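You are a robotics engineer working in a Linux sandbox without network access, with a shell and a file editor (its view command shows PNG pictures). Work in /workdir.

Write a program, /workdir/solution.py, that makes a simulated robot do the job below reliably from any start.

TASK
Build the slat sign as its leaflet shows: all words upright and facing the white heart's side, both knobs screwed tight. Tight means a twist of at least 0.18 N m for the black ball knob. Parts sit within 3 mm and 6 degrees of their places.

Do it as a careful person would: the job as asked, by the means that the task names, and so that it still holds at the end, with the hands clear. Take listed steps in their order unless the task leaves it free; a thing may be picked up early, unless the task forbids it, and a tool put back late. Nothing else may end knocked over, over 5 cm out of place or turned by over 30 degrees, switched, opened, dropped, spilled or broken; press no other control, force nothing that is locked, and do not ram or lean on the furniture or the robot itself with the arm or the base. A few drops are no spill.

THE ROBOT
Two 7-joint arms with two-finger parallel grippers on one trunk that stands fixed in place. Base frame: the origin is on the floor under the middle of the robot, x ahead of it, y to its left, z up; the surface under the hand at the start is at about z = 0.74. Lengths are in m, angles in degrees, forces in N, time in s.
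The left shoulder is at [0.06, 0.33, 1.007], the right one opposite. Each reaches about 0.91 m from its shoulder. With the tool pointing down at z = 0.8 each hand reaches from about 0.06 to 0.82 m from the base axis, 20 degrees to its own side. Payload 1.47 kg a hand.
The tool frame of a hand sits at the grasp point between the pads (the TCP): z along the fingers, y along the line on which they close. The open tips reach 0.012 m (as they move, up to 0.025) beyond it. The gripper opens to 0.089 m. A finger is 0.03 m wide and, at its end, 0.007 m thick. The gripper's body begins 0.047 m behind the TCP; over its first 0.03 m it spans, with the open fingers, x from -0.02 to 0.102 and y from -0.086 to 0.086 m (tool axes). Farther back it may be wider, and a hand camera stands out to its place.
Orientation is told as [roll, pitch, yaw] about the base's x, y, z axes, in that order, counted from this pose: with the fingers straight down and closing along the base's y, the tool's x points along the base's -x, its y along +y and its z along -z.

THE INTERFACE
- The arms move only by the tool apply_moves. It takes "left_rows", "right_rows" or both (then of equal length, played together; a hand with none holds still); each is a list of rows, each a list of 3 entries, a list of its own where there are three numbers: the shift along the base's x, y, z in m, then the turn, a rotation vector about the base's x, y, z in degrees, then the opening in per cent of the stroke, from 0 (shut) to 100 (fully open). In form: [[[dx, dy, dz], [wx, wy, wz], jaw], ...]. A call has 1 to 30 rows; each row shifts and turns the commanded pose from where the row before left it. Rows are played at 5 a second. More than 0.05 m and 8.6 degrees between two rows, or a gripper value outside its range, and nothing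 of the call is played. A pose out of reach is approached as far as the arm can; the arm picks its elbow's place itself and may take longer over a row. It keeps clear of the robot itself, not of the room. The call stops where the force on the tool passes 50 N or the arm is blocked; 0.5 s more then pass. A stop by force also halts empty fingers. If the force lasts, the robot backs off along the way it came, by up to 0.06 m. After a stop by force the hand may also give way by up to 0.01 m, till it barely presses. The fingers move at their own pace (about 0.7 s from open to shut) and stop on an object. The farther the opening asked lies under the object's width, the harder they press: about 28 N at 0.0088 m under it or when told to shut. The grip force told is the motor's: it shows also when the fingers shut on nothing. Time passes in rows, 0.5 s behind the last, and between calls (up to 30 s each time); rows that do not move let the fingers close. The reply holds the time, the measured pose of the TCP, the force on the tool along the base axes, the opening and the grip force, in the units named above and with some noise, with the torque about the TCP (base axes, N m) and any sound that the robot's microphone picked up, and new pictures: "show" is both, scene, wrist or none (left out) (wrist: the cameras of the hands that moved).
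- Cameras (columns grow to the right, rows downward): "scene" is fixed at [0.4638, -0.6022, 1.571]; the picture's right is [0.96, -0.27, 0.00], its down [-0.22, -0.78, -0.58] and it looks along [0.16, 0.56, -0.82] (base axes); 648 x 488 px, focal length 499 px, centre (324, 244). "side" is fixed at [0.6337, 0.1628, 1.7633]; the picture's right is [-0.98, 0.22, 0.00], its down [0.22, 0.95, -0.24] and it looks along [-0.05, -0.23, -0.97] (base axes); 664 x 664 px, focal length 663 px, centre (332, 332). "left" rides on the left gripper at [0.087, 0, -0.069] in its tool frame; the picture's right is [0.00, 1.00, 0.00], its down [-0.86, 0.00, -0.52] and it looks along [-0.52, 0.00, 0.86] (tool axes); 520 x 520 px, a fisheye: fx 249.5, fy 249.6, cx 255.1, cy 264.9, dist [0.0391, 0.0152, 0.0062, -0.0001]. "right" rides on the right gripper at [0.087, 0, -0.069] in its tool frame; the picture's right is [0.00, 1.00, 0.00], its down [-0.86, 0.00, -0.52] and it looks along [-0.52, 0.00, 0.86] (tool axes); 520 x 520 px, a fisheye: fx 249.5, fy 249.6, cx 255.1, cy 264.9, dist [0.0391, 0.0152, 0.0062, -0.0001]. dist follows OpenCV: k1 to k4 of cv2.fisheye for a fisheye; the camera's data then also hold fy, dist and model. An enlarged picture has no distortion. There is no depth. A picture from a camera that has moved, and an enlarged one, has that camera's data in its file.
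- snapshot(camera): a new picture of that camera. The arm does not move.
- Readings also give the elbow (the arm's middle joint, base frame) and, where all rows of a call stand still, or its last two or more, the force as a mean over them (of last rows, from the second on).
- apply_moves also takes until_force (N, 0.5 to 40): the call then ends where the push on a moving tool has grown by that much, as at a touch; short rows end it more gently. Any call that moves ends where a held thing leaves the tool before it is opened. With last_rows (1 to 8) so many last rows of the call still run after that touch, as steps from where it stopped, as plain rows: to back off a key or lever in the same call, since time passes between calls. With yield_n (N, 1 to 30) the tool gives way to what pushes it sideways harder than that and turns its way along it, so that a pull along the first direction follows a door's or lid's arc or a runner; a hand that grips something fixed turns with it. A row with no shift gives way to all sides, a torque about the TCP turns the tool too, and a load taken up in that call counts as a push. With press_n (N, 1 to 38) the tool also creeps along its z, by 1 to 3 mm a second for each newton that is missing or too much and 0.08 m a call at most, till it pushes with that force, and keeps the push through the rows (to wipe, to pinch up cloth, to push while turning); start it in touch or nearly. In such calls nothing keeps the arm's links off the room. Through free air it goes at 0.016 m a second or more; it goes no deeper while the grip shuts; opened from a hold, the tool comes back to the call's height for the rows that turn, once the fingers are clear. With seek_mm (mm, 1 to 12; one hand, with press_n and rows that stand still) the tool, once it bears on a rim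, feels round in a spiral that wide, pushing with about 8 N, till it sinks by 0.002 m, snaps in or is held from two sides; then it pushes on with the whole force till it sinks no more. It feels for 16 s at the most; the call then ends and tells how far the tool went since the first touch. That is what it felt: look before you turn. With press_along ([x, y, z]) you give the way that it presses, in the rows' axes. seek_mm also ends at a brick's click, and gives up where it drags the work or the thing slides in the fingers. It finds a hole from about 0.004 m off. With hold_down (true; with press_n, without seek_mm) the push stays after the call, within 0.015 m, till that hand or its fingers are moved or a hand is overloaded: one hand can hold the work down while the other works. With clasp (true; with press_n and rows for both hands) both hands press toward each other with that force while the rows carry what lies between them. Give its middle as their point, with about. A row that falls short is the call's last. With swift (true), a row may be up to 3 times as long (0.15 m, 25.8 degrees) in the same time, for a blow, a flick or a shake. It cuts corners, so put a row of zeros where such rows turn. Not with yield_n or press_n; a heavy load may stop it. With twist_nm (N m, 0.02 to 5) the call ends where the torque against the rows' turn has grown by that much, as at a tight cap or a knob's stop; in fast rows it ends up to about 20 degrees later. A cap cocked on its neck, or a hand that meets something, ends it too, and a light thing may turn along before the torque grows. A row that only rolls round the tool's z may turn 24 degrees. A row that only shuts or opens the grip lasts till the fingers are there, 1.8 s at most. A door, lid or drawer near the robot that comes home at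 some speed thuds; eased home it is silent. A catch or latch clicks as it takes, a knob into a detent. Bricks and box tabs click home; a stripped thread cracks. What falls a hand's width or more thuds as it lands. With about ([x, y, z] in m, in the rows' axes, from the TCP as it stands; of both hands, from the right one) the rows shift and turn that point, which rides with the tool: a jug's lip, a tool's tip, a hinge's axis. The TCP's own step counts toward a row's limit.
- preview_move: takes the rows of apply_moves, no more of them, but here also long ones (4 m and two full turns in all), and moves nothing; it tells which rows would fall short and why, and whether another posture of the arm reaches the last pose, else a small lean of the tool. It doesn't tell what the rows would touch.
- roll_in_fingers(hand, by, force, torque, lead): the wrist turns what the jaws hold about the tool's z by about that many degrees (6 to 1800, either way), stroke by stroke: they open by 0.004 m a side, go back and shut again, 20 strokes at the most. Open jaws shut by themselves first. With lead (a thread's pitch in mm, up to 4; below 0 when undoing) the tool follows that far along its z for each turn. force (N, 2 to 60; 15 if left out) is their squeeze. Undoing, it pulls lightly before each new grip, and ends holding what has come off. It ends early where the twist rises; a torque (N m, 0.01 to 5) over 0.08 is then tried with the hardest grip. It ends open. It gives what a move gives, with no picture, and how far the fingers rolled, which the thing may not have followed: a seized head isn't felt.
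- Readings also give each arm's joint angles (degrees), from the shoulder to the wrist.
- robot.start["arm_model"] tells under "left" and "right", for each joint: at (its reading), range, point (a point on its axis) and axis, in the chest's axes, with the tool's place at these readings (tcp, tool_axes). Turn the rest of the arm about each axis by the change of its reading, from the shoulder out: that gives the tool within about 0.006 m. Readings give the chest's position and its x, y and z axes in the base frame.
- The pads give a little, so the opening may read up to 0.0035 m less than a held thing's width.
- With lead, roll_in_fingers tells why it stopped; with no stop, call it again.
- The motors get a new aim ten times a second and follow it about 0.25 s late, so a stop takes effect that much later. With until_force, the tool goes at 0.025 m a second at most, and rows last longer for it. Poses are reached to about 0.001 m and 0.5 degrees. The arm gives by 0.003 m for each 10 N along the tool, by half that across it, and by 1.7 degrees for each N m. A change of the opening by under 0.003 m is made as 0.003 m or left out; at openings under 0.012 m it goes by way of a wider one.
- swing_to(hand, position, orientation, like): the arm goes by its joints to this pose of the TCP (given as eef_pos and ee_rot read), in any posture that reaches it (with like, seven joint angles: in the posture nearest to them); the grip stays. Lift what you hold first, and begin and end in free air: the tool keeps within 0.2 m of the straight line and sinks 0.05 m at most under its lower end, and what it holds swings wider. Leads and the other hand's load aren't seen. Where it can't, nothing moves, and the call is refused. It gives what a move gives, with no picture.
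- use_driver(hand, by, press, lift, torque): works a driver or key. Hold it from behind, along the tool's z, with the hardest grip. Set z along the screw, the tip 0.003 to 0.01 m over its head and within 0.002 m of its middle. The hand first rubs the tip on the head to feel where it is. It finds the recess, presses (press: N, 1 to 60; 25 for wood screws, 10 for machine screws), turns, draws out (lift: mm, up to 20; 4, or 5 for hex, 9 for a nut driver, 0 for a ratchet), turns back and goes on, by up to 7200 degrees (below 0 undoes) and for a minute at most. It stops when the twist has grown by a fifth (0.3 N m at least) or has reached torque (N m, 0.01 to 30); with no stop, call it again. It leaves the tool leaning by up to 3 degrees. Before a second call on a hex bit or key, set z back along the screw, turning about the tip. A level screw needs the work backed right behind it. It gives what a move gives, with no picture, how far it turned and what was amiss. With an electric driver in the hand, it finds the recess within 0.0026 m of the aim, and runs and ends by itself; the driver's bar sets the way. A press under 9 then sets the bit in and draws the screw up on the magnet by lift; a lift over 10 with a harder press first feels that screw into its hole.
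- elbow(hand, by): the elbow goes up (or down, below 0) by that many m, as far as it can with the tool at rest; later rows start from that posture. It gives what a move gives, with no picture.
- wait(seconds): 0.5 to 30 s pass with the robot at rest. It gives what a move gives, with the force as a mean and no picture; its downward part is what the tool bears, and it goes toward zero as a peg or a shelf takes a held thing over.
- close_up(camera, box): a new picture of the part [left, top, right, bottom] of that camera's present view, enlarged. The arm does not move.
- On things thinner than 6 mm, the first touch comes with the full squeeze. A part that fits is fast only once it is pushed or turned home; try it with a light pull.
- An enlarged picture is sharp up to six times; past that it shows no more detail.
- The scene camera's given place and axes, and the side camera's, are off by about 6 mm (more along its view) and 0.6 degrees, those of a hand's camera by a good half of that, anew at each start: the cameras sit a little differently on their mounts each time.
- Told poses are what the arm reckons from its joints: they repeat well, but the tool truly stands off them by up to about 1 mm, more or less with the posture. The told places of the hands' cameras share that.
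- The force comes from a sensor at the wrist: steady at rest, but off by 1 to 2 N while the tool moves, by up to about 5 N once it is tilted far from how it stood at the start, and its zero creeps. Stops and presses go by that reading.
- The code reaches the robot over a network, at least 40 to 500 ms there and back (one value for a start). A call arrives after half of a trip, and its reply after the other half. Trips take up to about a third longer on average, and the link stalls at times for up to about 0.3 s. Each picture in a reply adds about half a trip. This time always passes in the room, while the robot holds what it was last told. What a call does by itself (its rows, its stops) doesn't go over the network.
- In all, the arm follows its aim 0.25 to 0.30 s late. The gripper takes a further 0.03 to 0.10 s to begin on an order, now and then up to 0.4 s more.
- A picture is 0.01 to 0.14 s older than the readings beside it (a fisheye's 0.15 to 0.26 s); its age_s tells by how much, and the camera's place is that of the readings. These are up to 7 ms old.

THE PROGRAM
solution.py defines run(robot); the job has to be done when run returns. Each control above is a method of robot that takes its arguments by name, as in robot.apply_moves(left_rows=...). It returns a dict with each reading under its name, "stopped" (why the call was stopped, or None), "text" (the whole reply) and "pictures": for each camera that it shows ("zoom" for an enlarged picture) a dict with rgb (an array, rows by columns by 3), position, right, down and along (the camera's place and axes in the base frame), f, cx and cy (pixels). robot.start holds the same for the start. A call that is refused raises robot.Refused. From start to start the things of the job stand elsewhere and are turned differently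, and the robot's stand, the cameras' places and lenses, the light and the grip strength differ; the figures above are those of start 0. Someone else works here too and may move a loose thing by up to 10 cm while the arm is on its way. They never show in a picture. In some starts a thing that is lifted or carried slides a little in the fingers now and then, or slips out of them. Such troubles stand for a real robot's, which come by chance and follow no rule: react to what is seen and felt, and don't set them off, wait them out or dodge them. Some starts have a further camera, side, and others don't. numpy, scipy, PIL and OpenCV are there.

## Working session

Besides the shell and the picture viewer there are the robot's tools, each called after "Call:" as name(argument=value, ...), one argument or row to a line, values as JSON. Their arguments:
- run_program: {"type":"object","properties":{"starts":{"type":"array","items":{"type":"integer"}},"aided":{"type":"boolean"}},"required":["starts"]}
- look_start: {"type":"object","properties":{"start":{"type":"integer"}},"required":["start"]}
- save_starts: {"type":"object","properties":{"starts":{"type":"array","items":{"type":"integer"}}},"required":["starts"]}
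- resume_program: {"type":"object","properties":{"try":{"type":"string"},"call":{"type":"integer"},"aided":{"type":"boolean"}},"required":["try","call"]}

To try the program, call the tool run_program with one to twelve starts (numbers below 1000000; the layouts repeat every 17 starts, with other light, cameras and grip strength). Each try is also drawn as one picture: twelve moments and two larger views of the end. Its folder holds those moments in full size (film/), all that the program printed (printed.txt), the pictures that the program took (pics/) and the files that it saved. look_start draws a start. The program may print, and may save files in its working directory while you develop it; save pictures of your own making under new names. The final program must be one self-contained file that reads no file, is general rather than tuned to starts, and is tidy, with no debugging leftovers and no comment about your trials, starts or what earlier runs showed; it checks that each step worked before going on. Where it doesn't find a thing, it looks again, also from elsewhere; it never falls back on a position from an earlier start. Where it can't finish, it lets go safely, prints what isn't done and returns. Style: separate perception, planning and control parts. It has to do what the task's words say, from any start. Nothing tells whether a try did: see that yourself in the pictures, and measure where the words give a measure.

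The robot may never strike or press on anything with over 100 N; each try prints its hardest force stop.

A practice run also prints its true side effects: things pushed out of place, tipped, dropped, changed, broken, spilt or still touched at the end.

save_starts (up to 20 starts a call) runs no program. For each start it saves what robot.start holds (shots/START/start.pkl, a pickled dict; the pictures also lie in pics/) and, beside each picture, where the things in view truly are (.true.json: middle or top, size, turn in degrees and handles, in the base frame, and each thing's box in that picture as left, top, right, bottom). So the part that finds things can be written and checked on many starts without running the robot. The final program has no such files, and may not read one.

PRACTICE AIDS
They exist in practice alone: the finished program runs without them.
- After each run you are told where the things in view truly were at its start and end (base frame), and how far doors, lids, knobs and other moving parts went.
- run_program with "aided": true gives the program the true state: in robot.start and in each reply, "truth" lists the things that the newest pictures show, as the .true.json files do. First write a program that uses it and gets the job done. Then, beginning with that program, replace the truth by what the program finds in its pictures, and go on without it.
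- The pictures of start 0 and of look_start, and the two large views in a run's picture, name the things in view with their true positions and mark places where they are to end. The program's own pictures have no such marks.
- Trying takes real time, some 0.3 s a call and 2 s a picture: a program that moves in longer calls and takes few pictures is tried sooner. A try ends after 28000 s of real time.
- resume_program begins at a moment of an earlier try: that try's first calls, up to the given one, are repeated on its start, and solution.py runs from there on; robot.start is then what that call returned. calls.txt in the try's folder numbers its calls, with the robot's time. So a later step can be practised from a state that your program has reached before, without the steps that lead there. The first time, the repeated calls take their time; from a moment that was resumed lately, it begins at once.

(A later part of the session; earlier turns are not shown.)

```bash
cd /workdir && cat src/j_rig.py src/k_skills.py trace.py
```

```text
# ======================================================================================
# Control: plain moves and pictures
# ======================================================================================

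SETTLE = 4  # still rows after which the arm is at rest


class Rig:
    """The robot with its latest readings."""

    def __init__(self, robot):
        self.robot = robot
        self.readings = dict(robot.start)
        chest = pose(self.readings["chest position"], np.transpose(self.readings["chest axes"]))
        self.arms = {hand: Arm(self.readings["arm_model"][hand], chest) for hand in HANDS}
        self.calibration = {hand: Calibration() for hand in HANDS}
        self.aim = {hand: self.tool(hand) for hand in HANDS}
        self.opening = {hand: STROKE for hand in HANDS}
        self.lens = {hand: self.snapshot(hand) for hand in HANDS}

    def tool(self, hand):
        turn = Rotation.from_euler("xyz", self.readings[hand + "_ee_rot"], degrees=True)
        return pose(self.readings[hand + "_eef_pos"], turn.as_matrix() @ TOOL_DOWN)

    def width(self, hand):
        return self.readings[hand + "_grip_width"]

    def joints(self, hand):
        return np.array(self.readings[hand + "_joint angles"])

    def call(self, name, **arguments):
        try:
            reply = getattr(self.robot, name)(**arguments)
        except self.robot.Refused as refusal:
            raise Setback(f"{name} was refused: {refusal}") from refusal
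        self.readings.update(reply)
        trace_call(self, name, arguments, reply)  #DEV
        return reply

    def rows(self, hand, goal, step, turn_step=8.0):
        """Rows that take the hand's aim straight to a goal."""
        shift, turn = goal[:3, 3] - self.aim[hand][:3, 3], rotvec(goal @ inverse(self.aim[hand]))
        count = int(max(np.linalg.norm(shift) / step, np.linalg.norm(turn) / turn_step) + 0.999)
        self.aim[hand] = goal
        return [[(shift / count).tolist(), (turn / count).tolist()] for _ in range(count)]

    def play(self, rows, rest, **options):
        """Plays each hand's rows, then holds still for some. Gives why it was stopped, or None."""
        count = max(max(map(len, rows.values())) + rest, 1)
        full = {hand + "_rows": [row + [100 * self.opening[hand] / STROKE]
                                 for row in own + [[[0, 0, 0], [0, 0, 0]]] * (count - len(own))]
                for hand, own in rows.items()}
        for first in range(0, count, 30):
            stopped = self.call("apply_moves", **{key: own[first:first + 30] for key, own in full.items()}, **options)["stopped"]
            if stopped:
                self.aim.update({hand: self.tool(hand) for hand in rows})
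                return stopped
        return None

    def move(self, hand, *goals, step=0.04, rest=0):
        """Moves through free air."""
        stopped = self.play({hand: [row for goal in goals for row in self.rows(hand, goal, step)]}, rest)
        if stopped or pose_gap(self.aim[hand], self.tool(hand))[0] > 0.015:
            self.aim[hand] = self.tool(hand)
            raise Setback(f"the {hand} hand didn't get there: {stopped or 'out of reach'}")

    def feel(self, hand, goal, force, step=0.005, rest=1):
        """Moves toward a pose until the hand meets that force. Gives how far it stopped short."""
        self.play({hand: self.rows(hand, goal, step)}, rest, until_force=force)
        return pose_gap(goal, self.tool(hand))[0]

    def settle(self, hand, goal, point):
        """Eases the hand to a pose, and makes up for what a point that rides with it is still off."""
        if self.feel(hand, goal, force=6, step=0.004, rest=SETTLE) > 0.004:
            raise Setback(f"the {hand} hand met something on its way")
        miss = (point - apply(self.tool(hand) @ inverse(goal), point)) * (1, 1, 0)
        print("      home", mm(miss))  #DEV
        if np.linalg.norm(miss) > 0.0006:
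            self.move(hand, shifted(self.aim[hand], miss), rest=2)

    def set_opening(self, hand, opening):
        self.opening[hand] = opening
        self.play({hand: []}, 2)

    def swing(self, hand, goal):
        """Goes to a pose by the joints or, where the arm finds no such way, in a straight line."""
        posture = self.arms[hand].posture(goal)
        if posture is None:
            raise Setback(f"the {hand} hand can't reach {goal[:3, 3].round(2)}")
        angles = Rotation.from_matrix(goal[:3, :3] @ TOOL_DOWN).as_euler("xyz", degrees=True)
        try:
            stopped = self.call("swing_to", hand=hand, position=goal[:3, 3].tolist(), orientation=angles.tolist(),
                                like=posture.tolist())["stopped"]
        except Setback:
            print("swing refused")  #DEV
            self.move(hand, goal)
            return
        self.aim[hand] = self.tool(hand) if stopped else goal
        if stopped:
            raise Setback(f"the {hand} hand didn't get there: {stopped}")

    def roll(self, hand, angle, squeeze, torque):
        """Screws down what is between the fingers. Gives whether the twist rose to that torque."""
        stopped = self.call("roll_in_fingers", hand=hand, by=angle, force=squeeze, torque=torque, lead=1.0)["stopped"]
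        self.aim[hand], self.opening[hand] = self.tool(hand), self.width(hand)
        return "torque" in (stopped or "")

    def view_of(self, hand, picture):
        arm_points = np.concatenate([arm.links(self.joints(name)) for name, arm in self.arms.items()])
        view = View(picture, self.width(hand), self.calibration[hand], arm_points)
        trace_view(self, hand, view, picture)  #DEV
        return view

    def snapshot(self, hand):
        return self.view_of(hand, self.call("snapshot", camera=hand)["pictures"][hand])

    def close_up(self, hand, points, margin=0.015):
        """An enlarged view of the points."""
        lens, calibration = self.lens[hand], self.calibration[hand]
        local = apply(inverse(self.tool(hand) @ calibration.mount @ calibration.offset), points)
        pixels = lens.pixels_of(local)
        spare = margin * lens.focal[0] / np.linalg.norm(local, axis=1, keepdims=True)
        low, high = (pixels - spare).min(axis=0), (pixels + spare).max(axis=0)
        half = int(np.clip((high - low).max() / 2, 40, 200))
        x, y = np.clip((low + high) / 2, half, np.array(lens.rgb.shape[1::-1]) - half).astype(int).tolist()
        reply = self.call("close_up", camera=hand, box=[x - half, y - half, x + half, y + half])
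        return self.view_of(hand, reply["pictures"]["zoom"])


# ======================================================================================
# Control: looking, picking and setting down
# ======================================================================================

# Where the left hand looks from in a survey: x, y and yaw. The right one mirrors them.
STATIONS = [(0.42, 0.38, 25), (0.42, 0.38, 110), (0.42, 0.38, 195), (0.42, 0.38, 280), (0.6, 0.36, 180),
            (0.58, 0.1, 180), (0.4, 0.1, 265), (0.4, 0.1, 180), (0.4, 0.1, 95), (0.4, 0.1, 10)]


class Hands:
    """Moves over the table, one hand at a time, and keeps the scene up to date."""

    def __init__(self, robot):
        self.rig, self.scene = Rig(robot), Scene()
        self.planner = Planner(self.scene, self.rig.arms)
        self.load = None
        self.surveys = 0

    def rise(self, hand):
        load = self.load if self.load and self.load.hand == hand else None
        way = self.planner.way_up(hand, self.rig.aim[hand], load)
        if pose_gap(way[0], way[-1])[0] > 0.01:
            self.rig.move(hand, *way, step=0.03 if load else 0.045)

    def park(self, hand):
        if pose_gap(self.rig.tool(hand), PARK[hand])[0] > 0.01:
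            self.rise(hand)
            self.rig.swing(hand, PARK[hand])

    def go(self, hand, tool):
        """Travels over everything to a pose, and comes to rest there."""
        self.park(OTHER[hand])
        self.rise(hand)
        way = self.planner.way_up(hand, tool, self.load)
        self.rig.swing(hand, way[-1])
        self.rig.move(hand, *way[::-1], step=0.03, rest=SETTLE)
        self.check_grip()

    def survey(self):
        """Looks over the whole table with both hands, each time from slightly other places."""
        rig, scene = self.rig, self.scene
        ahead, twist = ((0, 0), (0.04, 15), (-0.04, -15))[self.surveys % 3]
        self.surveys += 1
        views, tools, finger_views = ({hand: [] for hand in HANDS} for _ in range(3))
        for number, stations in enumerate(zip(STATIONS, STATIONS[::-1])):
            goals = {hand: pose((x + ahead, SIDE[hand] * y, CRUISE + 0.055), pointing_down(SIDE[hand] * (yaw + twist)))
                     for hand, (x, y, yaw) in zip(HANDS, stations)}
            for hand in HANDS if number == 0 else ():
                self.rise(hand)
                rig.swing(hand, goals[hand])
                rig.opening[hand] = STROKE
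            rig.play({hand: rig.rows(hand, goals[hand], 0.045) for hand in HANDS}, SETTLE)
            for hand, station in zip(HANDS, stations):
                views[hand].append(rig.snapshot(hand))
                tools[hand].append(rig.tool(hand))
                if station is STATIONS[-1] and scene.board is None:
                    finger_views[hand] = [rig.close_up(hand, apply(rig.tool(hand), [(0, y, 0)]), 0.028) for y in (-0.047, 0.047)]
        both = views["left"] + views["right"]
        if scene.board is None:
            heights = {}
            for hand in HANDS:
                rig.calibration[hand], heights[hand] = calibrate(views[hand], tools[hand], finger_views[hand])
            board_z = np.mean(list(heights.values()))
            scene.leaflet, scene.board = find_leaflet(both, board_z - BOARD_THICKNESS), find_board(both, board_z)
        scene.find_parts(both)

    def nearest_hand(self, target):
        return min(HANDS, key=lambda hand: np.linalg.norm(target - self.rig.arms[hand].shoulder)
                   + 0.3 * np.linalg.norm(target - self.rig.tool(hand)[:3, 3]))

    def look_at(self, hand, points, bearings):
        """Close views of the points from each bearing."""
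        target, views = (points.min(axis=0) + points.max(axis=0)) / 2, []
        for bearing in bearings:
            tool = self.planner.viewpoint(hand, target, bearing, heading(-self.rig.tool(hand)[:3, 0]))
            if tool is not None:
                self.rig.opening[hand] = STROKE
                self.go(hand, tool)
                views.append(self.rig.close_up(hand, points))
        if not views:
            raise Setback(f"the {hand} hand can't look at {target.round(2)}")
        return views

    def inspect(self, part):
        """Measures how a loose part lies. Gives whether it shows which way round it is."""
        if part.pose is None:
            raise Setback(f"the {part.name} isn't in sight")
        bearing = heading(part.pose[:3, :3] @ (0.4 if self.surveys % 2 else -0.4, 1, 0.6))
        turns = (0, 120, 240) if part.shape is KNOB else (0, 180)
        views = self.look_at(self.nearest_hand(part.middle), apply(part.pose, part.shape.corners),
                             [bearing + turn for turn in turns])
        fit, sure = examine(part, views, self.scene.solids(part))
        trace_fit("exam", part, fit)  #DEV
        if fit.quality < FOUND:
            raise Setback(f"the {part.name} isn't where it was")
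        part.pose = fit.pose
        if part.shape is KNOB:
            part.pose = pose(part.middle, axes_zx(fit.pose[:3, 2], 0.001 * EX - EZ))
        return sure

    def check_grip(self):
        if self.load and abs(self.rig.width(self.load.hand) - self.load.width) > 0.0045:
            raise Setback(f"the {self.load.part.name} isn't in the fingers as it should be")

    def take_hold(self, part, hand, grasp):
        rig = self.rig
        self.rise(hand)
        rig.opening[hand] = opening_for(grasp.width)
        self.go(hand, over(part.pose @ grasp.tool))
        view = rig.close_up(hand, apply(part.pose, part.shape.corners))
        fit = self.scene.refit(part, [view], (0, 1) if part.shape is KNOB else SLIDE, 0.005)
        if fit.quality < FOUND:
            raise Setback(f"the {part.name} isn't where it was")
        part.pose, tool = fit.pose, fit.pose @ grasp.tool
        rig.move(hand, over(tool, HOVER - 0.01))
        if rig.feel(hand, tool, force=6) > 0.004:
            raise Setback(f"the fingers met something on their way to the {part.name}")
        rig.set_opening(hand, 0.0)
        print("      grip", rig.readings[hand + "_grip_force"])  #DEV
        if abs(rig.width(hand) - grasp.width) > 0.0045:
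            rig.set_opening(hand, opening_for(max(grasp.width, rig.width(hand))))
            raise Setback(f"the fingers didn't get hold of the {part.name}")
        slid = apply(inverse(rig.tool(hand)), tool[:3, 3]) * (1, 0, 1)
        self.load = Load(hand, part, shifted(inverse(grasp.tool), slid), grasp.width)

    def pick(self, transfer):
        self.take_hold(transfer.part, transfer.hand, transfer.grasp)
        self.rig.move(transfer.hand, shifted(self.rig.aim[transfer.hand], EZ * 0.02), step=0.007)
        self.check_grip()

    def measure_load(self, margin=0.0):
        """Measures how the load sits in the fingers; with a margin, only a plain change counts."""
        load, part = self.load, self.load.part
        view = self.rig.close_up(load.hand, apply(self.rig.tool(load.hand) @ load.pose, part.shape.corners))
        fit = fit_load(load, view, margin)
        trace_fit("held", replace(part, pose=view.tool @ load.pose), fit); print("      in hand", pp(inverse(load.pose) @ inverse(view.tool) @ fit.pose))  #DEV
        if fit.detail + margin < 0.45:
            raise Setback(f"the {part.name} isn't in the fingers as it should be")
        load.pose = inverse(view.tool) @ fit.pose

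    def let_go(self):
        load, rig = self.load, self.rig
        load.part.pose, load.part.seat, self.load = rig.tool(load.hand) @ load.pose, load.seat, None
        rig.set_opening(load.hand, opening_for(load.width))
        rig.move(load.hand, over(rig.aim[load.hand]), step=0.012)
        self.rise(load.hand)

    def set_down(self, place, measure=True):
        load, rig = self.load, self.rig
        load.seat = None
        self.go(load.hand, shifted(place, EZ * 0.04) @ inverse(load.pose))
        if measure:
            self.measure_load()
            rig.settle(load.hand, shifted(place, EZ * 0.006) @ inverse(load.pose), place[:3, 3])
        rig.feel(load.hand, shifted(place, -EZ * 0.008) @ inverse(load.pose), force=3, step=0.001)
        self.let_go()

    def free_hands(self):
        """Puts away what is held, and lifts both hands clear."""
        load = self.load
        if load:
            self.rig.play({load.hand: []}, SETTLE)
            width = self.rig.width(load.hand)
            if width < 0.003 or self.rig.opening[load.hand]:
                self.let_go()
            else:
                load.width = width
                self.set_down(self.planner.place_for(load), measure=False)
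        for hand in HANDS:
            self.rise(hand)


import sys,pickle,time
np.set_printoptions(suppress=True,linewidth=200,legacy='1.25')
TR={'n':0,'truth':None,'t0':time.time()}
def mm(v): return np.round(np.asarray(v)*1000,1)
def pp(P): return f"{mm(P[:3,3])}{rotvec(P).round(1)}"
def trace_call(rig,name,a,r):
    TR['n']+=1; TR['truth']=r.get('truth')
    if name in('snapshot','close_up','preview_move'): return
    hs=[a['hand']] if 'hand' in a else [h for h in HANDS if h+'_rows' in a]
    opt={k:v for k,v in a.items() if k not in('hand','left_rows','right_rows','position','orientation','like')}
    extra=' '.join(l for l in r['text'].split('\n') if not l.startswith(('left','right','chest','time','truth','stopped')))[:300]
    for h in hs:
        print(f"   #{TR['n']} t{r['time']:.0f} {name[:5]} {h[0]} {opt or ''} {mm(r[h+'_eef_pos'])} {r[h+'_ee_rot']} F{r[h+'_wrist_force']} M{r[h+'_moment'][2]} w{r[h+'_grip_width']*1000:.1f} {('STOP '+str(r['stopped'])) if r['stopped'] else ''} {extra}")
def trace_view(rig,hand,view,picture):
    p={k:v for k,v in picture.items() if k!='rgb'}; c=rig.calibration[hand]
    p.update(jpg=cv2.imencode('.png',view.rgb)[1],cam=hand,cal=(c.mount,c.shift,c.offset,c.gains),opening=view.opening,arm=view.arm_points,n=TR['n'],truth=TR['truth'])
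    view.n=TR['n']
    with open('views.pkl','ab') as f: pickle.dump(p,f)
def trace_fit(what,part,fit):
    if fit.pose is None: print(' ',what,part.name,'NONE'); return
    c=apply(fit.pose,(part.shape.corners.min(0)+part.shape.corners.max(0))/2)
    key=part.name if part.shape is SLAT else part.shape.kind
    T=[t for t in TR['truth'] or [] if key in t['name']]; e=''
    if T:
        t=min(T,key=lambda t:np.linalg.norm(t['centre']-c)); e=f"| err {mm(c-t['centre'])} yaw {t['yaw']} tilt {t['tilt']}"
    ch='' if part.pose is None else 'ch %.1fmm %.1fdeg'%tuple(np.multiply(pose_gap(part.pose,fit.pose),(1000,1)))
    print(f"  {what} #{TR['n']} {part.name} {mm(c)} y{heading(fit.pose[:3,0]):.1f} T{angle_between(fit.pose[:3,2],EZ):.1f} {ch} o{fit.outline:.2f} d{fit.detail:.2f} f{fit.fill:.2f} {e}")
    if TR['n']:
        with open('fits.pkl','ab') as f: pickle.dump((TR['n'],what,part.name,part.pose,fit.pose),f)
```

```bash
cd /workdir && ls runs/017_start51 && grep -n "brown slat\|tap sunk\|Setback" runs/017_start51/out.txt | head -40; sed -n '/== brown slat/,/#245/p' runs/017_start51/out.txt | cut -c1-230 | head -90
```

```text
calls.txt
film
film.png
fits.pkl
out.txt
pics
printed.txt
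solution.py
views.pkl
29:  found #38 brown slat [491.  257.5 763.9] y-94.5 T0.5 ch 0.0mm 0.5deg o0.98 d0.79 f0.95 | err [ 0.   0.5 -1.1] yaw 85.0 tilt 0
77:   tap sunk 14.4
112:Setback: the right hand didn't get there: stopped in row 5 (right hand): the held thing left the tool; the commanded pose is now the measured one.
141:  found #139 brown slat [491.  257.2 763.7] y-94.3 T1.0 ch 0.0mm 1.0deg o0.97 d0.83 f0.97 | err [ 0.   0.2 -1.3] yaw 85.0 tilt 0
213:   tap sunk 15.3
227:== brown slat t 398.4 real 653
233:  exam #209 brown slat [490.5 257.4 764.5] y85.5 T0.0 ch 1.0mm 179.8deg o0.91 d0.70 f0.97 | err [-0.5  0.4 -0.5] yaw 85.0 tilt 0
243:  refit #218 brown slat [490.5 257.6 764.5] y85.6 T0.0 ch 0.2mm 0.1deg o0.95 d0.89 f1.00 | err [-0.5  0.6 -0.5] yaw 85.0 tilt 0
254:  held #227 brown slat [ 517.5  -99.5 1001. ] y115.7 T0.1 ch 3.3mm 0.2deg o0.77 d0.65 f1.00 | err [-1.5  2.5  3. ] yaw 115.0 tilt 4
259:  held #230 brown slat [591.8 -66.8 942. ] y115.6 T0.1 ch 0.1mm 0.1deg o0.72 d0.58 f1.00 | err [-1.2  3.2  3. ] yaw 115.0 tilt 4
264:   tap sunk 14.4
276:  seat #242 brown slat [593.2 -67.8 799.3] y115.7 T7.8 ch 13.3mm 7.8deg o0.74 d0.52 f0.97 | err [ 0.2  0.2 -1.7] yaw 115.0 tilt 6
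277:   seated brown slat 13.3 7.8 0.81
286:  seat #248 brown slat [592.2 -68.1 799.6] y115.7 T9.1 ch 12.8mm 9.1deg o0.67 d0.48 f0.97 | err [-0.8 -0.1 -1.4] yaw 115.0 tilt 6
287:   seated brown slat 12.8 9.1 0.74
296:  seat #254 brown slat [592.5 -67.9 799.9] y115.7 T7.9 ch 13.3mm 7.9deg o0.77 d0.51 f0.97 | err [-0.5  0.1 -1.1] yaw 115.0 tilt 6
297:   seated brown slat 13.3 7.9 0.8
299:Setback: the brown slat doesn't go all the way down.
329:== brown slat t 566.6 real 882
338:  seat #293 brown slat [592.3 -69.1 801.8] y115.6 T6.3 ch 14.6mm 6.3deg o0.75 d0.52 f0.97 | err [-0.7 -1.1  0.8] yaw 115.0 tilt 6
339:   seated brown slat 14.6 6.3 0.83
348:  seat #299 brown slat [592.2 -68.8 800. ] y115.6 T6.4 ch 13.6mm 6.4deg o0.73 d0.49 f0.97 | err [-0.8 -0.8 -1. ] yaw 115.0 tilt 6
349:   seated brown slat 13.6 6.4 0.85
358:  seat #305 brown slat [592.1 -68.9 800.1] y115.6 T6.3 ch 13.7mm 6.3deg o0.75 d0.48 f0.97 | err [-0.9 -0.9 -0.9] yaw 115.0 tilt 6
359:   seated brown slat 13.7 6.3 0.84
361:Setback: the brown slat doesn't go all the way down.
391:== brown slat t 701.2 real 1051
400:  seat #344 brown slat [592.  -69.  801.8] y115.5 T6.4 ch 14.7mm 6.4deg o0.77 d0.53 f0.97 | err [-1.  -1.   0.8] yaw 115.0 tilt 6
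401:   seated brown slat 14.7 6.4 0.83
410:  seat #350 brown slat [592.1 -69.1 801.8] y115.6 T4.9 ch 15.2mm 4.9deg o0.75 d0.52 f0.97 | err [-0.9 -1.1  0.8] yaw 115.0 tilt 6
411:   seated brown slat 15.2 4.9 0.85
420:  seat #356 brown slat [592.2 -69.  800.4] y115.6 T6.1 ch 13.8mm 6.1deg o0.80 d0.54 f0.96 | err [-0.8 -1.  -0.6] yaw 115.0 tilt 6
421:   seated brown slat 13.8 6.1 0.85
423:Setback: the brown slat doesn't go all the way down.
453:== brown slat t 822.8 real 1186
462:  seat #395 brown slat [592.1 -69.1 801.7] y115.6 T6.1 ch 14.8mm 6.1deg o0.79 d0.53 f0.97 | err [-0.9 -1.1  0.7] yaw 115.0 tilt 6
463:   seated brown slat 14.8 6.1 0.84
472:  seat #401 brown slat [592.3 -69.2 800.2] y115.5 T6.5 ch 13.7mm 6.5deg o0.69 d0.45 f0.97 | err [-0.7 -1.2 -0.8] yaw 115.0 tilt 6
473:   seated brown slat 13.7 6.5 0.84
482:  seat #407 brown slat [592.2 -69.1 799.9] y115.6 T6.7 ch 13.3mm 6.7deg o0.60 d0.38 f0.96 | err [-0.8 -1.1 -1.1] yaw 115.0 tilt 6
== brown slat t 398.4 real 653
   #204 t401 swing l  [ 588.7  366.7 1015. ] [-0.2, 0.2, 137.6] F[-0.1, 0.0, -0.4] M0.0 w88.8  
   #205 t403 apply l  [ 589.5  367.2 1015.1] [-0.2, 0.1, 137.6] F[-0.2, -0.1, -0.7] M-0.01 w88.8  
   #207 t405 swing l  [ 302.3  289.1 1015.3] [-0.1, 0.1, 107.2] F[0.1, 0.1, -0.3] M0.0 w88.8  
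   #208 t407 apply l  [ 302.9  289.2 1015.4] [0.0, 0.1, 107.2] F[0.2, 0.2, -0.5] M-0.01 w88.8  
word matches [0.27 0.   0.8  0.05]
  exam #209 brown slat [490.5 257.4 764.5] y85.5 T0.0 ch 1.0mm 179.8deg o0.91 d0.70 f0.97 | err [-0.5  0.4 -0.5] yaw 85.0 tilt 0
   #210 t411 swing l  [ 444.8  -55.1 1086.5] [0.2, -0.1, 86.0] F[-0.1, 0.1, -0.6] M0.01 w88.8  
   #211 t412 apply l  [ 444.8  -55.  1086.5] [0.2, -0.1, 86.0] F[-0.1, 0.1, -0.5] M0.01 w88.8  
   #213 t415 swing l  [ 631.1  117.7 1086.6] [0.0, -0.2, 140.6] F[0.0, 0.1, -0.4] M0.0 w88.8  
   #214 t417 apply l  [ 631.2  119.3 1086.4] [0.0, -0.2, 140.6] F[0.0, 0.3, -0.6] M0.0 w88.8  
  refit #215 foot [591.8 -67.  769.9] y115.8 T0.0 ch 0.6mm 0.0deg o0.88 d0.83 f0.94 | err [-0.2  1.  -1.1] yaw 116.0 tilt 0
  refit #215 first post [ 633.3 -152.7  846.6] y116.0 T0.1 ch 1.3mm 0.2deg o0.98 d0.89 f0.84 | err [ 0.3  0.3 -1.4] yaw 116.0 tilt 0
  refit #215 second post [550.4  18.1 847.1] y-64.6 T0.5 ch 1.4mm 0.7deg o0.98 d0.83 f0.94 | err [-0.6  0.1 -0.9] yaw -65.0 tilt 0
   #216 t420 swing l  [ 491.8  288.1 1009.5] [-0.3, 0.1, 85.5] F[-0.4, 0.0, -0.4] M0.0 w88.8  
   #217 t424 apply l  [492.9 287.7 849.8] [0.2, 0.0, 85.5] F[-0.2, 0.1, -0.6] M0.0 w20.8  
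  refit #218 brown slat [490.5 257.6 764.5] y85.6 T0.0 ch 0.2mm 0.1deg o0.95 d0.89 f1.00 | err [-0.5  0.6 -0.5] yaw 85.0 tilt 0
   #219 t425 apply l  [492.8 287.7 839.9] [0.2, 0.0, 85.5] F[0.0, -0.1, -0.6] M0.0 w20.8  
   #220 t428 apply l {'until_force': 6} [493.1 287.6 789.4] [0.2, 0.0, 85.5] F[-0.3, 0.3, -0.5] M0.0 w20.8  
   #221 t429 apply l  [493.2 287.7 789.5] [0.2, 0.0, 85.5] F[-0.2, 0.2, -0.3] M0.0 w8.8  
      grip 22.7
   #222 t431 apply l  [492.7 287.7 810. ] [0.0, 0.0, 85.5] F[0.0, 0.1, -1.1] M0.0 w8.8  
   #223 t434 apply l  [ 493.   287.6 1025.9] [0.1, 0.0, 85.5] F[0.4, 0.5, -1.3] M0.0 w8.8  
   #224 t436 swing l  [ 506.8  -75.2 1025.7] [0.0, 0.2, 115.4] F[0.1, 0.3, -0.8] M0.0 w8.8  
   #225 t438 apply l  [ 506.9  -74.7 1025.9] [0.0, 0.2, 115.4] F[0.0, 0.2, -0.8] M0.0 w8.8  
   shows [55.0, 162.0, 208.0]
      evidence [0.51 0.65 0.75 0.75 0.75 0.75 0.74 0.71 0.71 0.58]
  held #227 brown slat [ 517.5  -99.5 1001. ] y115.7 T0.1 ch 3.3mm 0.2deg o0.77 d0.65 f1.00 | err [-1.5  2.5  3. ] yaw 115.0 tilt 4
      in hand [3.2 0.9 0.1][-0.  -0.   0.2]
   #228 t440 swing l  [ 581.2  -42.3 1026.3] [0.0, 0.2, 115.4] F[-0.3, 0.1, -0.9] M0.0 w8.8  
   #229 t442 apply l  [581.  -42.3 967. ] [-0.1, 0.2, 115.4] F[-0.1, 0.4, -0.5] M-0.01 w8.8  
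      evidence [0.58 0.6  0.59 0.63 0.68 0.61 0.66 0.66 0.56 0.61]
  held #230 brown slat [591.8 -66.8 942. ] y115.6 T0.1 ch 0.1mm 0.1deg o0.72 d0.58 f1.00 | err [-1.2  3.2  3. ] yaw 115.0 tilt 4
      in hand [-0.  -0.1  0. ][ 0.  -0.  -0.1]
   #231 t445 apply l {'until_force': 6} [581.1 -42.1 947. ] [-0.1, 0.1, 115.4] F[-0.2, 0.0, -0.8] M0.0 w8.8  
      home [-0.1 -0.3 -0. ]
   #232 t450 apply l {'until_force': 3.5} [580.7 -42.2 927.4] [0.0, 0.1, 115.5] F[-0.1, 0.2, -1.0] M0.01 w8.8  
   tap sunk 14.4
   #233 t456 apply l {'until_force': 6} [580.9 -42.  839.6] [0.0, 0.1, 115.4] F[-0.5, 0.7, -0.6] M-0.02 w8.8  
   #234 t458 apply l  [580.9 -42.4 839.8] [-0.1, 0.1, 115.4] F[-0.1, 0.3, -0.7] M0.0 w21.2  
   #235 t460 apply l  [580.8 -42.4 900. ] [-0.1, 0.2, 115.4] F[-0.3, 0.2, -0.9] M0.0 w21.2  
   #236 t461 apply l  [ 581.   -42.5 1009.1] [-0.1, 0.2, 115.4] F[-0.5, 0.3, -0.2] M0.0 w21.2  
   #237 t463 swing l  [ 400.8  -63.  1086.8] [0.0, 0.1, 115.6] F[-0.2, 0.0, -0.8] M-0.01 w21.2  
   #238 t465 apply l  [ 400.5  -63.1 1087.1] [0.1, 0.0, 115.6] F[0.0, 0.2, -0.8] M0.0 w88.8  
   #240 t467 swing l  [ 631.3  118.  1087.4] [-0.1, 0.2, 140.9] F[0.1, 0.2, -0.8] M-0.01 w88.8  
   #241 t470 apply l  [ 631.4  119.5 1087.2] [-0.1, 0.2, 140.9] F[0.2, 0.1, -0.7] M0.0 w88.8  
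  refit #242 foot [593.2 -67.8 769.1] y115.7 T0.0 ch 1.8mm 0.1deg o0.97 d0.88 f0.92 | err [ 1.2  1.2 -1.9] yaw 116.0 tilt 0
  refit #242 first post [ 634.7 -154.2  845.9] y116.0 T0.2 ch 1.3mm 0.3deg o0.97 d0.87 f0.85 | err [ 1.7  0.8 -2.1] yaw 116.0 tilt 0
  refit #242 second post [551.7  18.2 846.3] y-64.3 T0.4 ch 1.1mm 0.4deg o0.96 d0.84 f0.95 | err [ 0.7  0.2 -1.7] yaw -64.0 tilt 0
  seat #242 brown slat [593.2 -67.8 799.3] y115.7 T7.8 ch 13.3mm 7.8deg o0.74 d0.52 f0.97 | err [ 0.2  0.2 -1.7] yaw 115.0 tilt 6
   seated brown slat 13.3 7.8 0.81
word matches [0.03 0.3  0.08 0.81]
   #243 t483 swing l  [ 401.8  -63.2 1086.3] [0.0, 0.2, 115.8] F[0.3, 0.2, -0.5] M0.0 w88.8  
   #244 t484 apply l  [ 402.6  -63.2 1086.1] [0.1, 0.2, 115.9] F[0.2, 0.3, -0.5] M0.0 w88.8  
   #246 t486 swing l  [ 634.2  119.3 1086.3] [0.2, -0.1, 140.6] F[0.2, 0.5, -0.6] M0.01 w88.8  
   #247 t488 apply l  [ 634.1  118.9 1086.2] [-0.1, -0.1, 140.7] F[-0.3, 0.2, -0.8] M0.0 w88.8  
  refit #248 foot [592.2 -68.1 769.8] y115.7 T0.0 ch 1.3mm 0.0deg o0.93 d0.81 f0.90 | err [ 0.2  0.9 -1.2] yaw 116.0 tilt 0
  refit #248 first post [ 633.8 -154.   846.8] y115.9 T0.2 ch 1.0mm 0.3deg o0.97 d0.88 f0.85 | err [ 0.8  1.  -1.2] yaw 116.0 tilt 0
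  refit #248 second post [551.3  18.  847.2] y-64.7 T0.1 ch 0.7mm 0.4deg o0.95 d0.87 f0.94 | err [ 0.3  0.  -0.8] yaw -64.0 tilt 0
  seat #248 brown slat [592.2 -68.1 799.6] y115.7 T9.1 ch 12.8mm 9.1deg o0.67 d0.48 f0.97 | err [-0.8 -0.1 -1.4] yaw 115.0 tilt 6
   seated brown slat 12.8 9.1 0.74
word matches [0.1  0.3  0.03 0.74]
   #249 t501 swing l  [ 402.1  -63.1 1086.7] [0.1, 0.0, 115.7] F[0.1, 0.2, -0.6] M0.0 w88.8  
   #250 t504 apply l  [ 401.2  -63.8 1086.7] [0.0, 0.0, 115.7] F[-0.1, 0.1, -0.4] M0.0 w88.8  
   #252 t506 swing l  [ 632.7  119.  1086.6] [0.2, -0.2, 140.8] F[0.0, 0.1, -1.0] M0.0 w88.8  
   #253 t507 apply l  [ 632.8  118.2 1086.6] [0.1, -0.2, 140.7] F[0.0, 0.1, -1.0] M0.0 w88.8  
  refit #254 foot [592.5 -67.9 769.5] y115.7 T0.0 ch 0.5mm 0.0deg o0.97 d0.92 f0.91 | err [ 0.5  1.1 -1.5] yaw 116.0 tilt 0
  refit #254 first post [ 633.9 -154.2  846.4] y116.0 T0.2 ch 1.2mm 0.4deg o0.96 d0.87 f0.86 | err [ 0.9  0.8 -1.6] yaw 116.0 tilt 0
  refit #254 second post [551.3  18.1 846.8] y-64.6 T0.2 ch 0.8mm 0.3deg o0.96 d0.87 f0.94 | err [ 0.3  0.1 -1.2] yaw -64.0 tilt 0
  seat #254 brown slat [592.5 -67.9 799.9] y115.7 T7.9 ch 13.3mm 7.9deg o0.77 d0.51 f0.97 | err [-0.5  0.1 -1.1] yaw 115.0 tilt 6
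   seated brown slat 13.3 7.9 0.8
word matches [0.03 0.3  0.04 0.8 ]
Setback: the brown slat doesn't go all the way down.
   #255 t522 swing l  [ 379.8  379.4 1039.6] [-0.1, -0.3, 10.0] F[0.2, 0.0, -0.8] M0.0 w88.8  
   #256 t525 swing r  [ 360.7 -100.5 1040. ] [0.2, -0.2, 5.2] F[0.3, -0.4, 0.2] M0.0 w88.4  
   #257 t527 apply l  [ 380.   379.5 1039.8] [-0.1, -0.2, 10.1] F[0.1, 0.0, -1.1] M0.0 w88.8  
   #257 t527 apply r  [ 360.8 -100.5 1040. ] [0.2, -0.1, 5.0] F[0.2, -0.4, 0.4] M0.0 w88.4  
   #260 t531 apply l  [ 380.2  379.4 1039.9] [0.1, 0.0, 95.0] F[-0.1, 0.3, -0.7] M0.0 w88.8  
   #260 t531 apply r  [ 360.2  -99.7 1039.8] [0.1, -0.1, -80.0] F[0.2, -0.5, 0.4] M0.0 w88.4  
   #263 t536 apply l  [ 380.1  379.7 1039.9] [0.1, -0.1, -179.9] F[0.1, 0.5, -0.7] M0.0 w88.8  
   #263 t536 apply r  [ 360.5 -100.  1040.2] [0.0, -0.1, -164.9] F[0.1, -0.5, 0.2] M-0.01 w88.4  
   #266 t540 apply l  [ 379.6  380.2 1040.2] [0.1, -0.1, -94.9] F[-0.2, 0.0, -0.7] M0.0 w88.8  
   #266 t540 apply r  [ 360.2 -100.2 1039.9] [0.0, -0.2, 110.2] F[0.2, -0.5, 0.4] M0.0 w88.4  
   #269 t545 apply l  [ 559.2  360.2 1039.2] [0.0, -0.2, 165.3] F[0.1, 0.1, -0.7] M0.0 w88.8  
   #269 t545 apply r  [ 540.5 -100.3 1039.5] [-0.1, -0.1, -165.0] F[0.1, -0.5, 0.3] M-0.01 w88.4  
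   #272 t548 apply l  [ 539.5  101.  1039.6] [0.1, -0.1, 165.1] F[0.5, 0.0, -0.6] M0.0 w88.8  
   #272 t548 apply r  [ 559.5 -359.9 1040.2] [-0.1, -0.1, -165.0] F[0.1, -0.4, 0.4] M0.0 w88.4  
   #275 t553 apply l  [ 359.2  100.7 1040.1] [0.2, 0.1, -109.9] F[0.2, -0.1, -0.4] M0.0 w88.8  
   #275 t553 apply r  [ 380.6 -379.2 1039.5] [0.0, 0.1, 95.1] F[0.2, -0.4, 0.4] M-0.01 w88.4  
   #278 t558 apply l  [ 358.9  100.6 1040. ] [0.0, 0.2, 165.3] F[0.0, 0.3, -0.7] M0.0 w88.8  
```

```bash
cd /workdir && cat t26.py vh.py x8.py dev.py ed.py; cat s.py
```

```text
from dev import *
import io,contextlib
from multiprocessing import Pool
import dev; dev.FINEST,dev.KD,dev.KA=map(float,sys.argv[2:5])
def one(d):
    d=d.split('/')[-1]; out=[]
    F=[f for f in stream(f'runs/{d}/fits.pkl') if f[1]=='held']
    V=loadviews(d,{f[0] for f in F})
    for f in F:
        v=V[f[0]]; sh=shape_of(f[2]); col={'post':'white','knob':'black','rail':'brown','foot':'brown'}.get(sh.kind,f[2].split()[0])
        part=Part(f[2],sh,col); load=Load('left',part,inverse(v.tool)@f[3],0)
        key=f[2] if sh is SLAT else sh.kind
        def err(P):
            c=apply(P,(sh.corners.min(0)+sh.corners.max(0))/2); T=[t for t in v.truth if key in t['name']]
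            if not T: return np.full(4,np.nan)
            t=min(T,key=lambda t:np.linalg.norm(t['centre']-c)); e=(c-t['centre']+(0,0,.001))*1000
            return np.r_[e@v.tool[:3,:3],angle_between(P[:3,2],EZ)-t['tilt']]
        s=io.StringIO()
        with contextlib.redirect_stdout(s): fit=fit_load(load,v,0)
        out.append((d,f[0],f[2],err(f[3]),err(f[4]),err(fit.pose),fit.detail,s.getvalue().strip()))
    return out
if __name__=='__main__':
    R=sum(Pool(2).map(one,sorted(glob.glob('runs/'+sys.argv[1]))),[])
    for k in('slat','post','rail','knob','foot'):
        r=[x for x in R if k in x[2]]
        print(k,len(r))
        for i,w in ((3,'prior'),(4,'old'),(5,'new')): print('  ',w,np.nanpercentile(np.abs([x[i] for x in r]),[50,90],axis=0).round(1).tolist())
        for x in r:
            if x[1]==233 or np.abs(x[5][:3]).max()>2.5 or (k!='knob' and abs(x[5][3])>2) or x[6]<0.62: print('    ',x[0][9:],x[1],x[2],x[3].round(1),x[4].round(1),x[5].round(1),round(x[6],2),x[7].replace('.0',''))
from dev import *
# vh.py run:n ... : held views with prior (blue) and fit (red)
ims=[]
for a in sys.argv[1:]:
    d,n=a.split(':'); n=int(n); v=loadviews(d,[n])[n]; f=[f for f in stream(f'runs/{d}/fits.pkl') if f[0]==n][-1]
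    sc=520/v.rgb.shape[0]; im=draw(v,shape_of(f[2]),f[4],sc=sc)
    for u in v.project(visible_edges(shape_of(f[2]),f[3],v,())[0]): cv2.circle(im,tuple(np.round(((u+.5)*sc-.5)).astype(int)),1,(0,0,255),-1)
    ims.append(lab(im,a))
save('v/a.png',mont(ims,3))

def run(robot):
    sys.stdout = open("out.txt", "w", buffering=1)
    h='right'
    def rep(tag,r):
        T=robot.snapshot(camera='scene')['truth']
        print(tag,r.get('fingers rolled'),r.get('strokes'),bool(r['stopped']),mm(r[h+'_eef_pos']),r[h+'_ee_rot'][2],r['time'],[(t['name'][-4:],t['yaw']) for t in T if 'foot' in t['name'] or (t['name'][-4:] in('knob','post') and t['centre'][1]>0)])
    rep('start',robot.wait(seconds=0.5))
    rep(0,robot.roll_in_fingers(hand=h,by=720,force=20,torque=.15,lead=1.0))
    for tq in [.25]*7+[.2]*3+[.3,.3,.35,.5,.5]:
        rep(tq,robot.roll_in_fingers(hand=h,by=20,force=60,torque=tq,lead=1.0))
import glob,sys,time
for _f in sorted(glob.glob('/workdir/src/*.py'))+['/workdir/trace.py']: exec(compile(open(_f).read(),_f,'exec'))
from mont import *
_S=pickle.load(open('/workdir/shots/0/start.pkl','rb')); ARMS={h:Arm(_S['arm_model'][h],pose(_S['chest position'])) for h in HANDS}
def mkview(p,cal=None):
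    arm=np.concatenate([ARMS[h].links(np.array(p['state'][h+'_joint angles'])) for h in HANDS])
    v=View(p,p['state'][p['cam']+'_grip_width'],Calibration() if cal is None else Calibration(*cal[p['cam']][:4]),arm); v.tag=p['tag']; return v
def draw(v,shape,place,solids=(),sc=1,im=None):
    im=cv2.resize((255*(v.rgb/255)**0.7).astype(np.uint8),None,fx=sc,fy=sc) if im is None else im; sp=visible_edges(shape,place,v,solids)
    for u,o in zip(v.project(sp[0]),sp[3]): cv2.circle(im,tuple(np.round(((u+.5)*sc-.5)*8).astype(int)),8,(255,0,0) if o else (0,255,0),-1,cv2.LINE_AA,3)
    return im
def stream(fn):
    with open(fn,'rb') as f:
        while True:
            try: yield pickle.load(f)
            except EOFError: return
def loadviews(d,ns=None):
    V={}
    for p in stream(f'/workdir/runs/{d}/views.pkl'):
        if ns is not None and p['n'] not in ns: continue
        p['rgb']=cv2.imdecode(p.pop('jpg'),1); v=View(p,p['opening'],Calibration(*p['cal']),p['arm']); v.n=p['n']; v.truth=p['truth']; v.p=p; V[v.n]=v
    return V
def shape_of(n): return dict(foot=FOOT,post=POST,slat=SLAT,rail=RAIL,knob=KNOB)[n.split()[-1]]
def sub(fn,a,b):
    s=open('/workdir/src/'+fn).read()
    if s.count(a)!=1: print('SUB FAILED',fn,repr(a[:60]),s.count(a)); return
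    open('/workdir/src/'+fn,'w').write(s.replace(a,b))
def cut(fn,a,b,new):
    s=open('/workdir/src/'+fn).read()
    try: i=s.index(a); j=s.index(b,i) if b else len(s)
    except ValueError: print('CUT FAILED',fn,a,b); open('/workdir/failed_cut.txt','a').write(new); return
    open('/workdir/src/'+fn,'w').write(s[:i]+new+s[j:])
import re,sys,numpy as np,glob
# compact anomaly summary of runs
def show(d):
    print('#####',d.split('/')[-1]); cur=''
    try: L=open(d+'/out.txt').read().split('\n')
    except FileNotFoundError: return
    for l in L:
        if l.startswith(('   #','      home')):
            if 'STOP' in l and 'changed by as much' not in l and 'twist at the wrist' not in l: print(l[:40],l[l.index('STOP'):][:150])
            continue
        m=re.search(r'(\w+) #\d+ (.*?) \[.* y(\S+) T(\S+) .*o(\S+) d(\S+) f(\S+) (?:\| err \[(.*)\] yaw (\S+) tilt (\S+))?',l)
        if m:
            w,n,y,T,o,d_,f,e,ty,tt=m.groups()
            e=np.abs(np.array(e.split(),float)+(0,0,2)).max() if e else 0
            if e>(5 if w=='found' else 3) or float(o)<0.62 or float(f)<0.62: print(re.sub(r'\s+',' ',l)[:150])
        elif l.startswith('=='): print(l.split(' t ')[0][3:].replace(' ','')[:9]+'@'+l.split()[-3].split('.')[0],end=' ')
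        elif l.startswith('   tap'): print(l.split()[-1],end=' ')
        elif l.startswith('   shows'):
            if sum(eval(l[8:]))<25: print(l)
        elif l.startswith('   seated'):
            a=l.split()
            if abs(float(a[-3]))>2 or float(a[-2])>4 or (a[-1]!='False' and float(a[-1])<0.6): print(l)
        elif l.startswith('word'):
            if max(map(float,re.findall(r'[\d.]+',l)))<0.65: print(l)
        elif l.startswith(('calib','post var','knob var','      in hand','      grip','   keys','      evid')) or not l: pass
        else: print(l[:200])
for a in sys.argv[1:]:
    for d in sorted(glob.glob(f'/workdir/runs/{a}'),key=lambda s:int(s.split('start')[-1])): show(d)
```

```bash
cd /workdir && sed -n '/== green slat/,/== white slat/p' runs/017_start53/out.txt | cut -c1-200 | grep -v "home" | sed -n 14,75p
```

```text
  refit #180 foot [ 485.9 -128.5  769.3] y-54.7 T0.0 ch 0.7mm 0.1deg o0.95 d0.90 f0.95 | err [-0.1  0.5 -1.7] yaw -55.0 tilt 0
  refit #180 first post [430.8 -51.  846.6] y-55.1 T0.1 ch 0.8mm 0.4deg o0.98 d0.88 f0.92 | err [-0.2 -0.  -1.4] yaw -55.0 tilt 0
  refit #180 second post [ 540.4 -206.2  846.3] y125.5 T0.1 ch 1.1mm 0.2deg o0.98 d0.84 f0.94 | err [ 0.4  0.8 -1.7] yaw 125.0 tilt 0
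   #181 t325 swing r  [ 437.1  209.7 1010.2] [-0.2, 0.0, -59.5] F[0.2, 0.0, 0.2] M0.0 w88.9  
   #182 t328 apply r  [437.  209.1 850.6] [0.1, 0.1, -59.6] F[0.0, 0.2, 0.1] M0.0 w21.1  
  refit #183 green slat [453.  184.4 765.1] y120.5 T0.0 ch 1.1mm 0.0deg o0.91 d0.73 f1.00 | err [1.  0.4 0.1] yaw 120.0 tilt 0
   #184 t329 apply r  [437.9 210.7 841.5] [0.1, 0.1, -59.6] F[0.3, -0.1, 0.6] M0.0 w21.1  
   #185 t332 apply r {'until_force': 6} [437.4 210.4 790.3] [0.1, 0.1, -59.6] F[-0.2, 0.0, 0.2] M0.01 w21.1  
   #186 t334 apply r  [437.4 210.5 790.6] [0.1, 0.1, -59.6] F[-0.3, 0.0, 0.4] M0.0 w9.4  
      grip 27.8
   #187 t335 apply r  [437.5 210.3 811. ] [0.1, 0.1, -59.6] F[0.1, 0.3, -0.4] M-0.01 w9.0  
   #188 t338 apply r  [ 437.4  209.7 1026.7] [0.1, 0.1, -59.5] F[-0.1, 0.1, 0.0] M0.01 w9.0  
   #189 t341 swing r  [ 437.2 -199.8 1026.6] [0.0, -0.1, 125.0] F[0.2, 0.2, 0.0] M0.0 w9.0  
   #190 t343 apply r  [ 437.5 -199.5 1026.7] [0.0, -0.1, 125.1] F[0.2, 0.2, 0.1] M0.0 w9.0  
   shows [66.0, 171.0, 120.0]
      evidence [0.49 0.51 0.48 0.59 0.5  0.47 0.56 0.55 0.4  0.22]
  held #192 green slat [ 419.4 -174.9 1001.5] y-54.8 T0.1 ch 0.6mm 0.1deg o0.60 d0.49 f0.48 | err [-5.6  7.1 33.5] yaw -55.0 tilt 32
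      in hand [ 0.  -0.6 -0. ][0.  0.  0.1]
   #193 t345 swing r  [ 503.4 -153.5 1026.9] [0.0, -0.1, 125.2] F[0.2, 0.2, 0.1] M0.0 w9.0  
   #194 t346 apply r  [ 503.7 -153.1  967. ] [0.0, -0.1, 125.1] F[-0.1, 0.3, 0.0] M0.01 w9.0  
      evidence [0.43 0.42 0.53 0.51 0.55 0.53 0.53 0.53 0.43 0.44]
  held #195 green slat [ 485.7 -128.2  941.7] y-54.8 T0.1 ch 0.1mm 0.0deg o0.56 d0.43 f0.44 | err [-5.3  7.8 32.7] yaw -55.0 tilt 32
      in hand [0.  0.1 0. ][-0. -0.  0.]
   #196 t349 apply r {'until_force': 6} [ 503.6 -153.5  946.7] [0.0, -0.1, 125.1] F[-0.2, 0.1, 0.0] M0.01 w9.0  
   #197 t354 apply r {'until_force': 3.5} [ 503.4 -152.4  927.5] [0.0, 0.2, 125.2] F[-0.3, 0.1, 2.9] M0.0 w9.0  
   tap sunk 14.4
   #198 t357 apply r {'until_force': 6} [ 503.8 -154.2  897.5] [-0.1, 0.0, 125.1] F[0.0, 0.3, -0.2] M0.0 w9.0 STOP stopped in row 13 (right hand): the force on the tool changed by as much as was asked
   #199 t362 apply r {'until_force': 12} [ 505.9 -155.6  854. ] [-0.3, -0.2, 125.0] F[0.0, -0.9, 2.0] M0.03 w9.4 STOP stopped in row 19 (right hand): the force on the tool changed by as much as was as
   #200 t363 apply r  [ 505.9 -155.6  853.9] [-0.3, -0.2, 125.0] F[-0.4, 0.2, 0.6] M0.01 w21.1  
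   #201 t364 apply r  [ 505.2 -155.3  913.4] [-0.3, -0.2, 125.0] F[0.1, -0.2, -0.1] M0.0 w21.1  
   #202 t366 apply r  [ 505.5 -155.2 1009.3] [-0.3, -0.2, 125.0] F[-0.3, -0.1, 0.2] M-0.01 w21.1  
   #203 t368 swing r  [ 575.3   40.9 1086.8] [0.0, 0.0, 125.5] F[0.0, 0.0, 0.6] M0.01 w21.1  
   #204 t370 apply r  [ 574.3   40.3 1086.4] [-0.2, -0.2, 125.5] F[-0.5, -0.1, 0.3] M0.01 w88.9  
   #206 t373 swing r  [ 296.6 -155.7 1086.1] [-0.1, -0.2, 125.5] F[-0.3, 0.2, 0.5] M0.0 w88.9  
   #207 t374 apply r  [ 296.7 -155.7 1086.5] [0.0, -0.2, 125.5] F[-0.4, 0.1, 0.4] M0.0 w88.9  
  refit #208 foot [ 485.9 -128.3  769.5] y-54.6 T0.0 ch 0.3mm 0.1deg o0.93 d0.87 f0.94 | err [-0.1  0.7 -1.5] yaw -55.0 tilt 0
  refit #208 first post [430.9 -50.8 846.9] y-54.8 T0.0 ch 0.7mm 0.2deg o0.97 d0.88 f0.94 | err [-0.1  0.2 -1.1] yaw -55.0 tilt 0
  refit #208 second post [ 540.4 -205.7  846.4] y124.9 T0.1 ch 1.3mm 0.5deg o0.98 d0.82 f0.95 | err [ 0.4  0.3 -1.6] yaw 125.0 tilt 0
  seat #208 green slat [ 485.9 -128.3  818.5] y-54.6 T0.0 ch 0.1mm 0.0deg o0.95 d0.80 f0.93 | err [-0.1 -0.3 -0.5] yaw -55.0 tilt 0
   seated green slat -0.1 0.0 0.9
word matches [0.09 0.33 0.06 0.9 ]
== white slat t 374.4 real 675
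```

```bash
cd /workdir && grep -h -A1 "held.*slat\|held.*rail" runs/01[3-7]*/out.txt | grep held | awk '{t=$NF; if (t>=2) print}' | cut -c1-170; grep -h "held.*slat" runs/01[3-7]*/out.txt | wc -l
```

```text
  held #361 white slat [572.2 -51.6 940.9] y-15.3 T3.9 ch 4.4mm 4.0deg o0.77 d0.72 f0.90 | err [ 4.2 -0.6  0.9] yaw -16.0 tilt 3
  held #537 black slat [562.5  70.6 874.5] y32.8 T89.9 ch 2.2mm 0.1deg o0.92 d0.84 f0.79 | err [-1.5  0.6 -1.5] yaw -117.0 tilt 90
  held #201 green slat [432.   60.2 874.1] y-128.3 T89.7 ch 0.7mm 1.4deg o0.94 d0.92 f0.86 | err [ 1.  -0.8 -1.9] yaw -140.0 tilt 90
  held #227 brown slat [ 517.5  -99.5 1001. ] y115.7 T0.1 ch 3.3mm 0.2deg o0.77 d0.65 f1.00 | err [-1.5  2.5  3. ] yaw 115.0 tilt 4
  held #230 brown slat [591.8 -66.8 942. ] y115.6 T0.1 ch 0.1mm 0.1deg o0.72 d0.58 f1.00 | err [-1.2  3.2  3. ] yaw 115.0 tilt 4
  held #192 green slat [ 419.4 -174.9 1001.5] y-54.8 T0.1 ch 0.6mm 0.1deg o0.60 d0.49 f0.48 | err [-5.6  7.1 33.5] yaw -55.0 tilt 32
  held #195 green slat [ 485.7 -128.2  941.7] y-54.8 T0.1 ch 0.1mm 0.0deg o0.56 d0.43 f0.44 | err [-5.3  7.8 32.7] yaw -55.0 tilt 32
  held #234 white slat [ 420.7 -174.4  998.2] y-54.8 T0.2 ch 2.8mm 0.4deg o0.68 d0.64 f0.85 | err [ 0.7 -0.4  0.2] yaw -55.0 tilt 4
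  held #237 white slat [ 485.7 -129.   941.2] y-54.8 T0.2 ch 0.1mm 0.1deg o0.70 d0.60 f0.82 | err [ 0.7 -1.   0.2] yaw -55.0 tilt 4
  held #341 rail [ 419.2 -176.6  983.7] y125.7 T2.1 ch 8.2mm 2.1deg o0.56 d0.59 f1.00 | err [-0.8 -1.6 -3.3] yaw -55.0 tilt 5
  held #345 rail [ 486.2 -129.5  961.5] y124.6 T2.8 ch 4.1mm 3.0deg o0.87 d0.94 f1.00 | err [-0.8 -1.5  0.5] yaw -55.0 tilt 3
  held #203 green slat [430.8  61.3 872.2] y-34.2 T89.9 ch 1.5mm 0.3deg o0.93 d0.84 f0.85 | err [ 0.8 -0.7 -1.8] yaw -68.0 tilt 90
  held #213 green slat [481.  -10.6 942.9] y-89.5 T0.1 ch 0.0mm 0.0deg o0.68 d0.61 f0.97 | err [-1.  -1.6 -0.1] yaw -89.0 tilt 3
  held #263 green slat [569.1 -54.6 941.9] y-16.5 T0.1 ch 0.0mm 0.1deg o0.85 d0.72 f0.97 | err [ 0.1 -0.6 -3.1] yaw -16.0 tilt 2
  held #331 black slat [594.   69.9 872. ] y76.2 T89.9 ch 1.7mm 0.2deg o0.90 d0.86 f0.61 | err [-0.  -0.1 -2. ] yaw -128.0 tilt 90
  held #354 black slat [593.2  69.4 872.6] y34.9 T90.0 ch 0.6mm 0.2deg o0.73 d1.00 f1.00 | err [ 0.2 -0.6 -1.4] yaw 83.0 tilt 90
  held #199 green slat [ 420.5 -176.3 1000.6] y-54.5 T0.3 ch 0.7mm 0.1deg o0.85 d0.68 f1.00 | err [-0.5  0.7  0.6] yaw -54.0 tilt 3
  held #202 green slat [ 486.3 -130.   941.3] y-54.4 T0.1 ch 0.1mm 0.1deg o0.88 d0.71 f1.00 | err [-0.7  0.   0.3] yaw -54.0 tilt 3
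149
```

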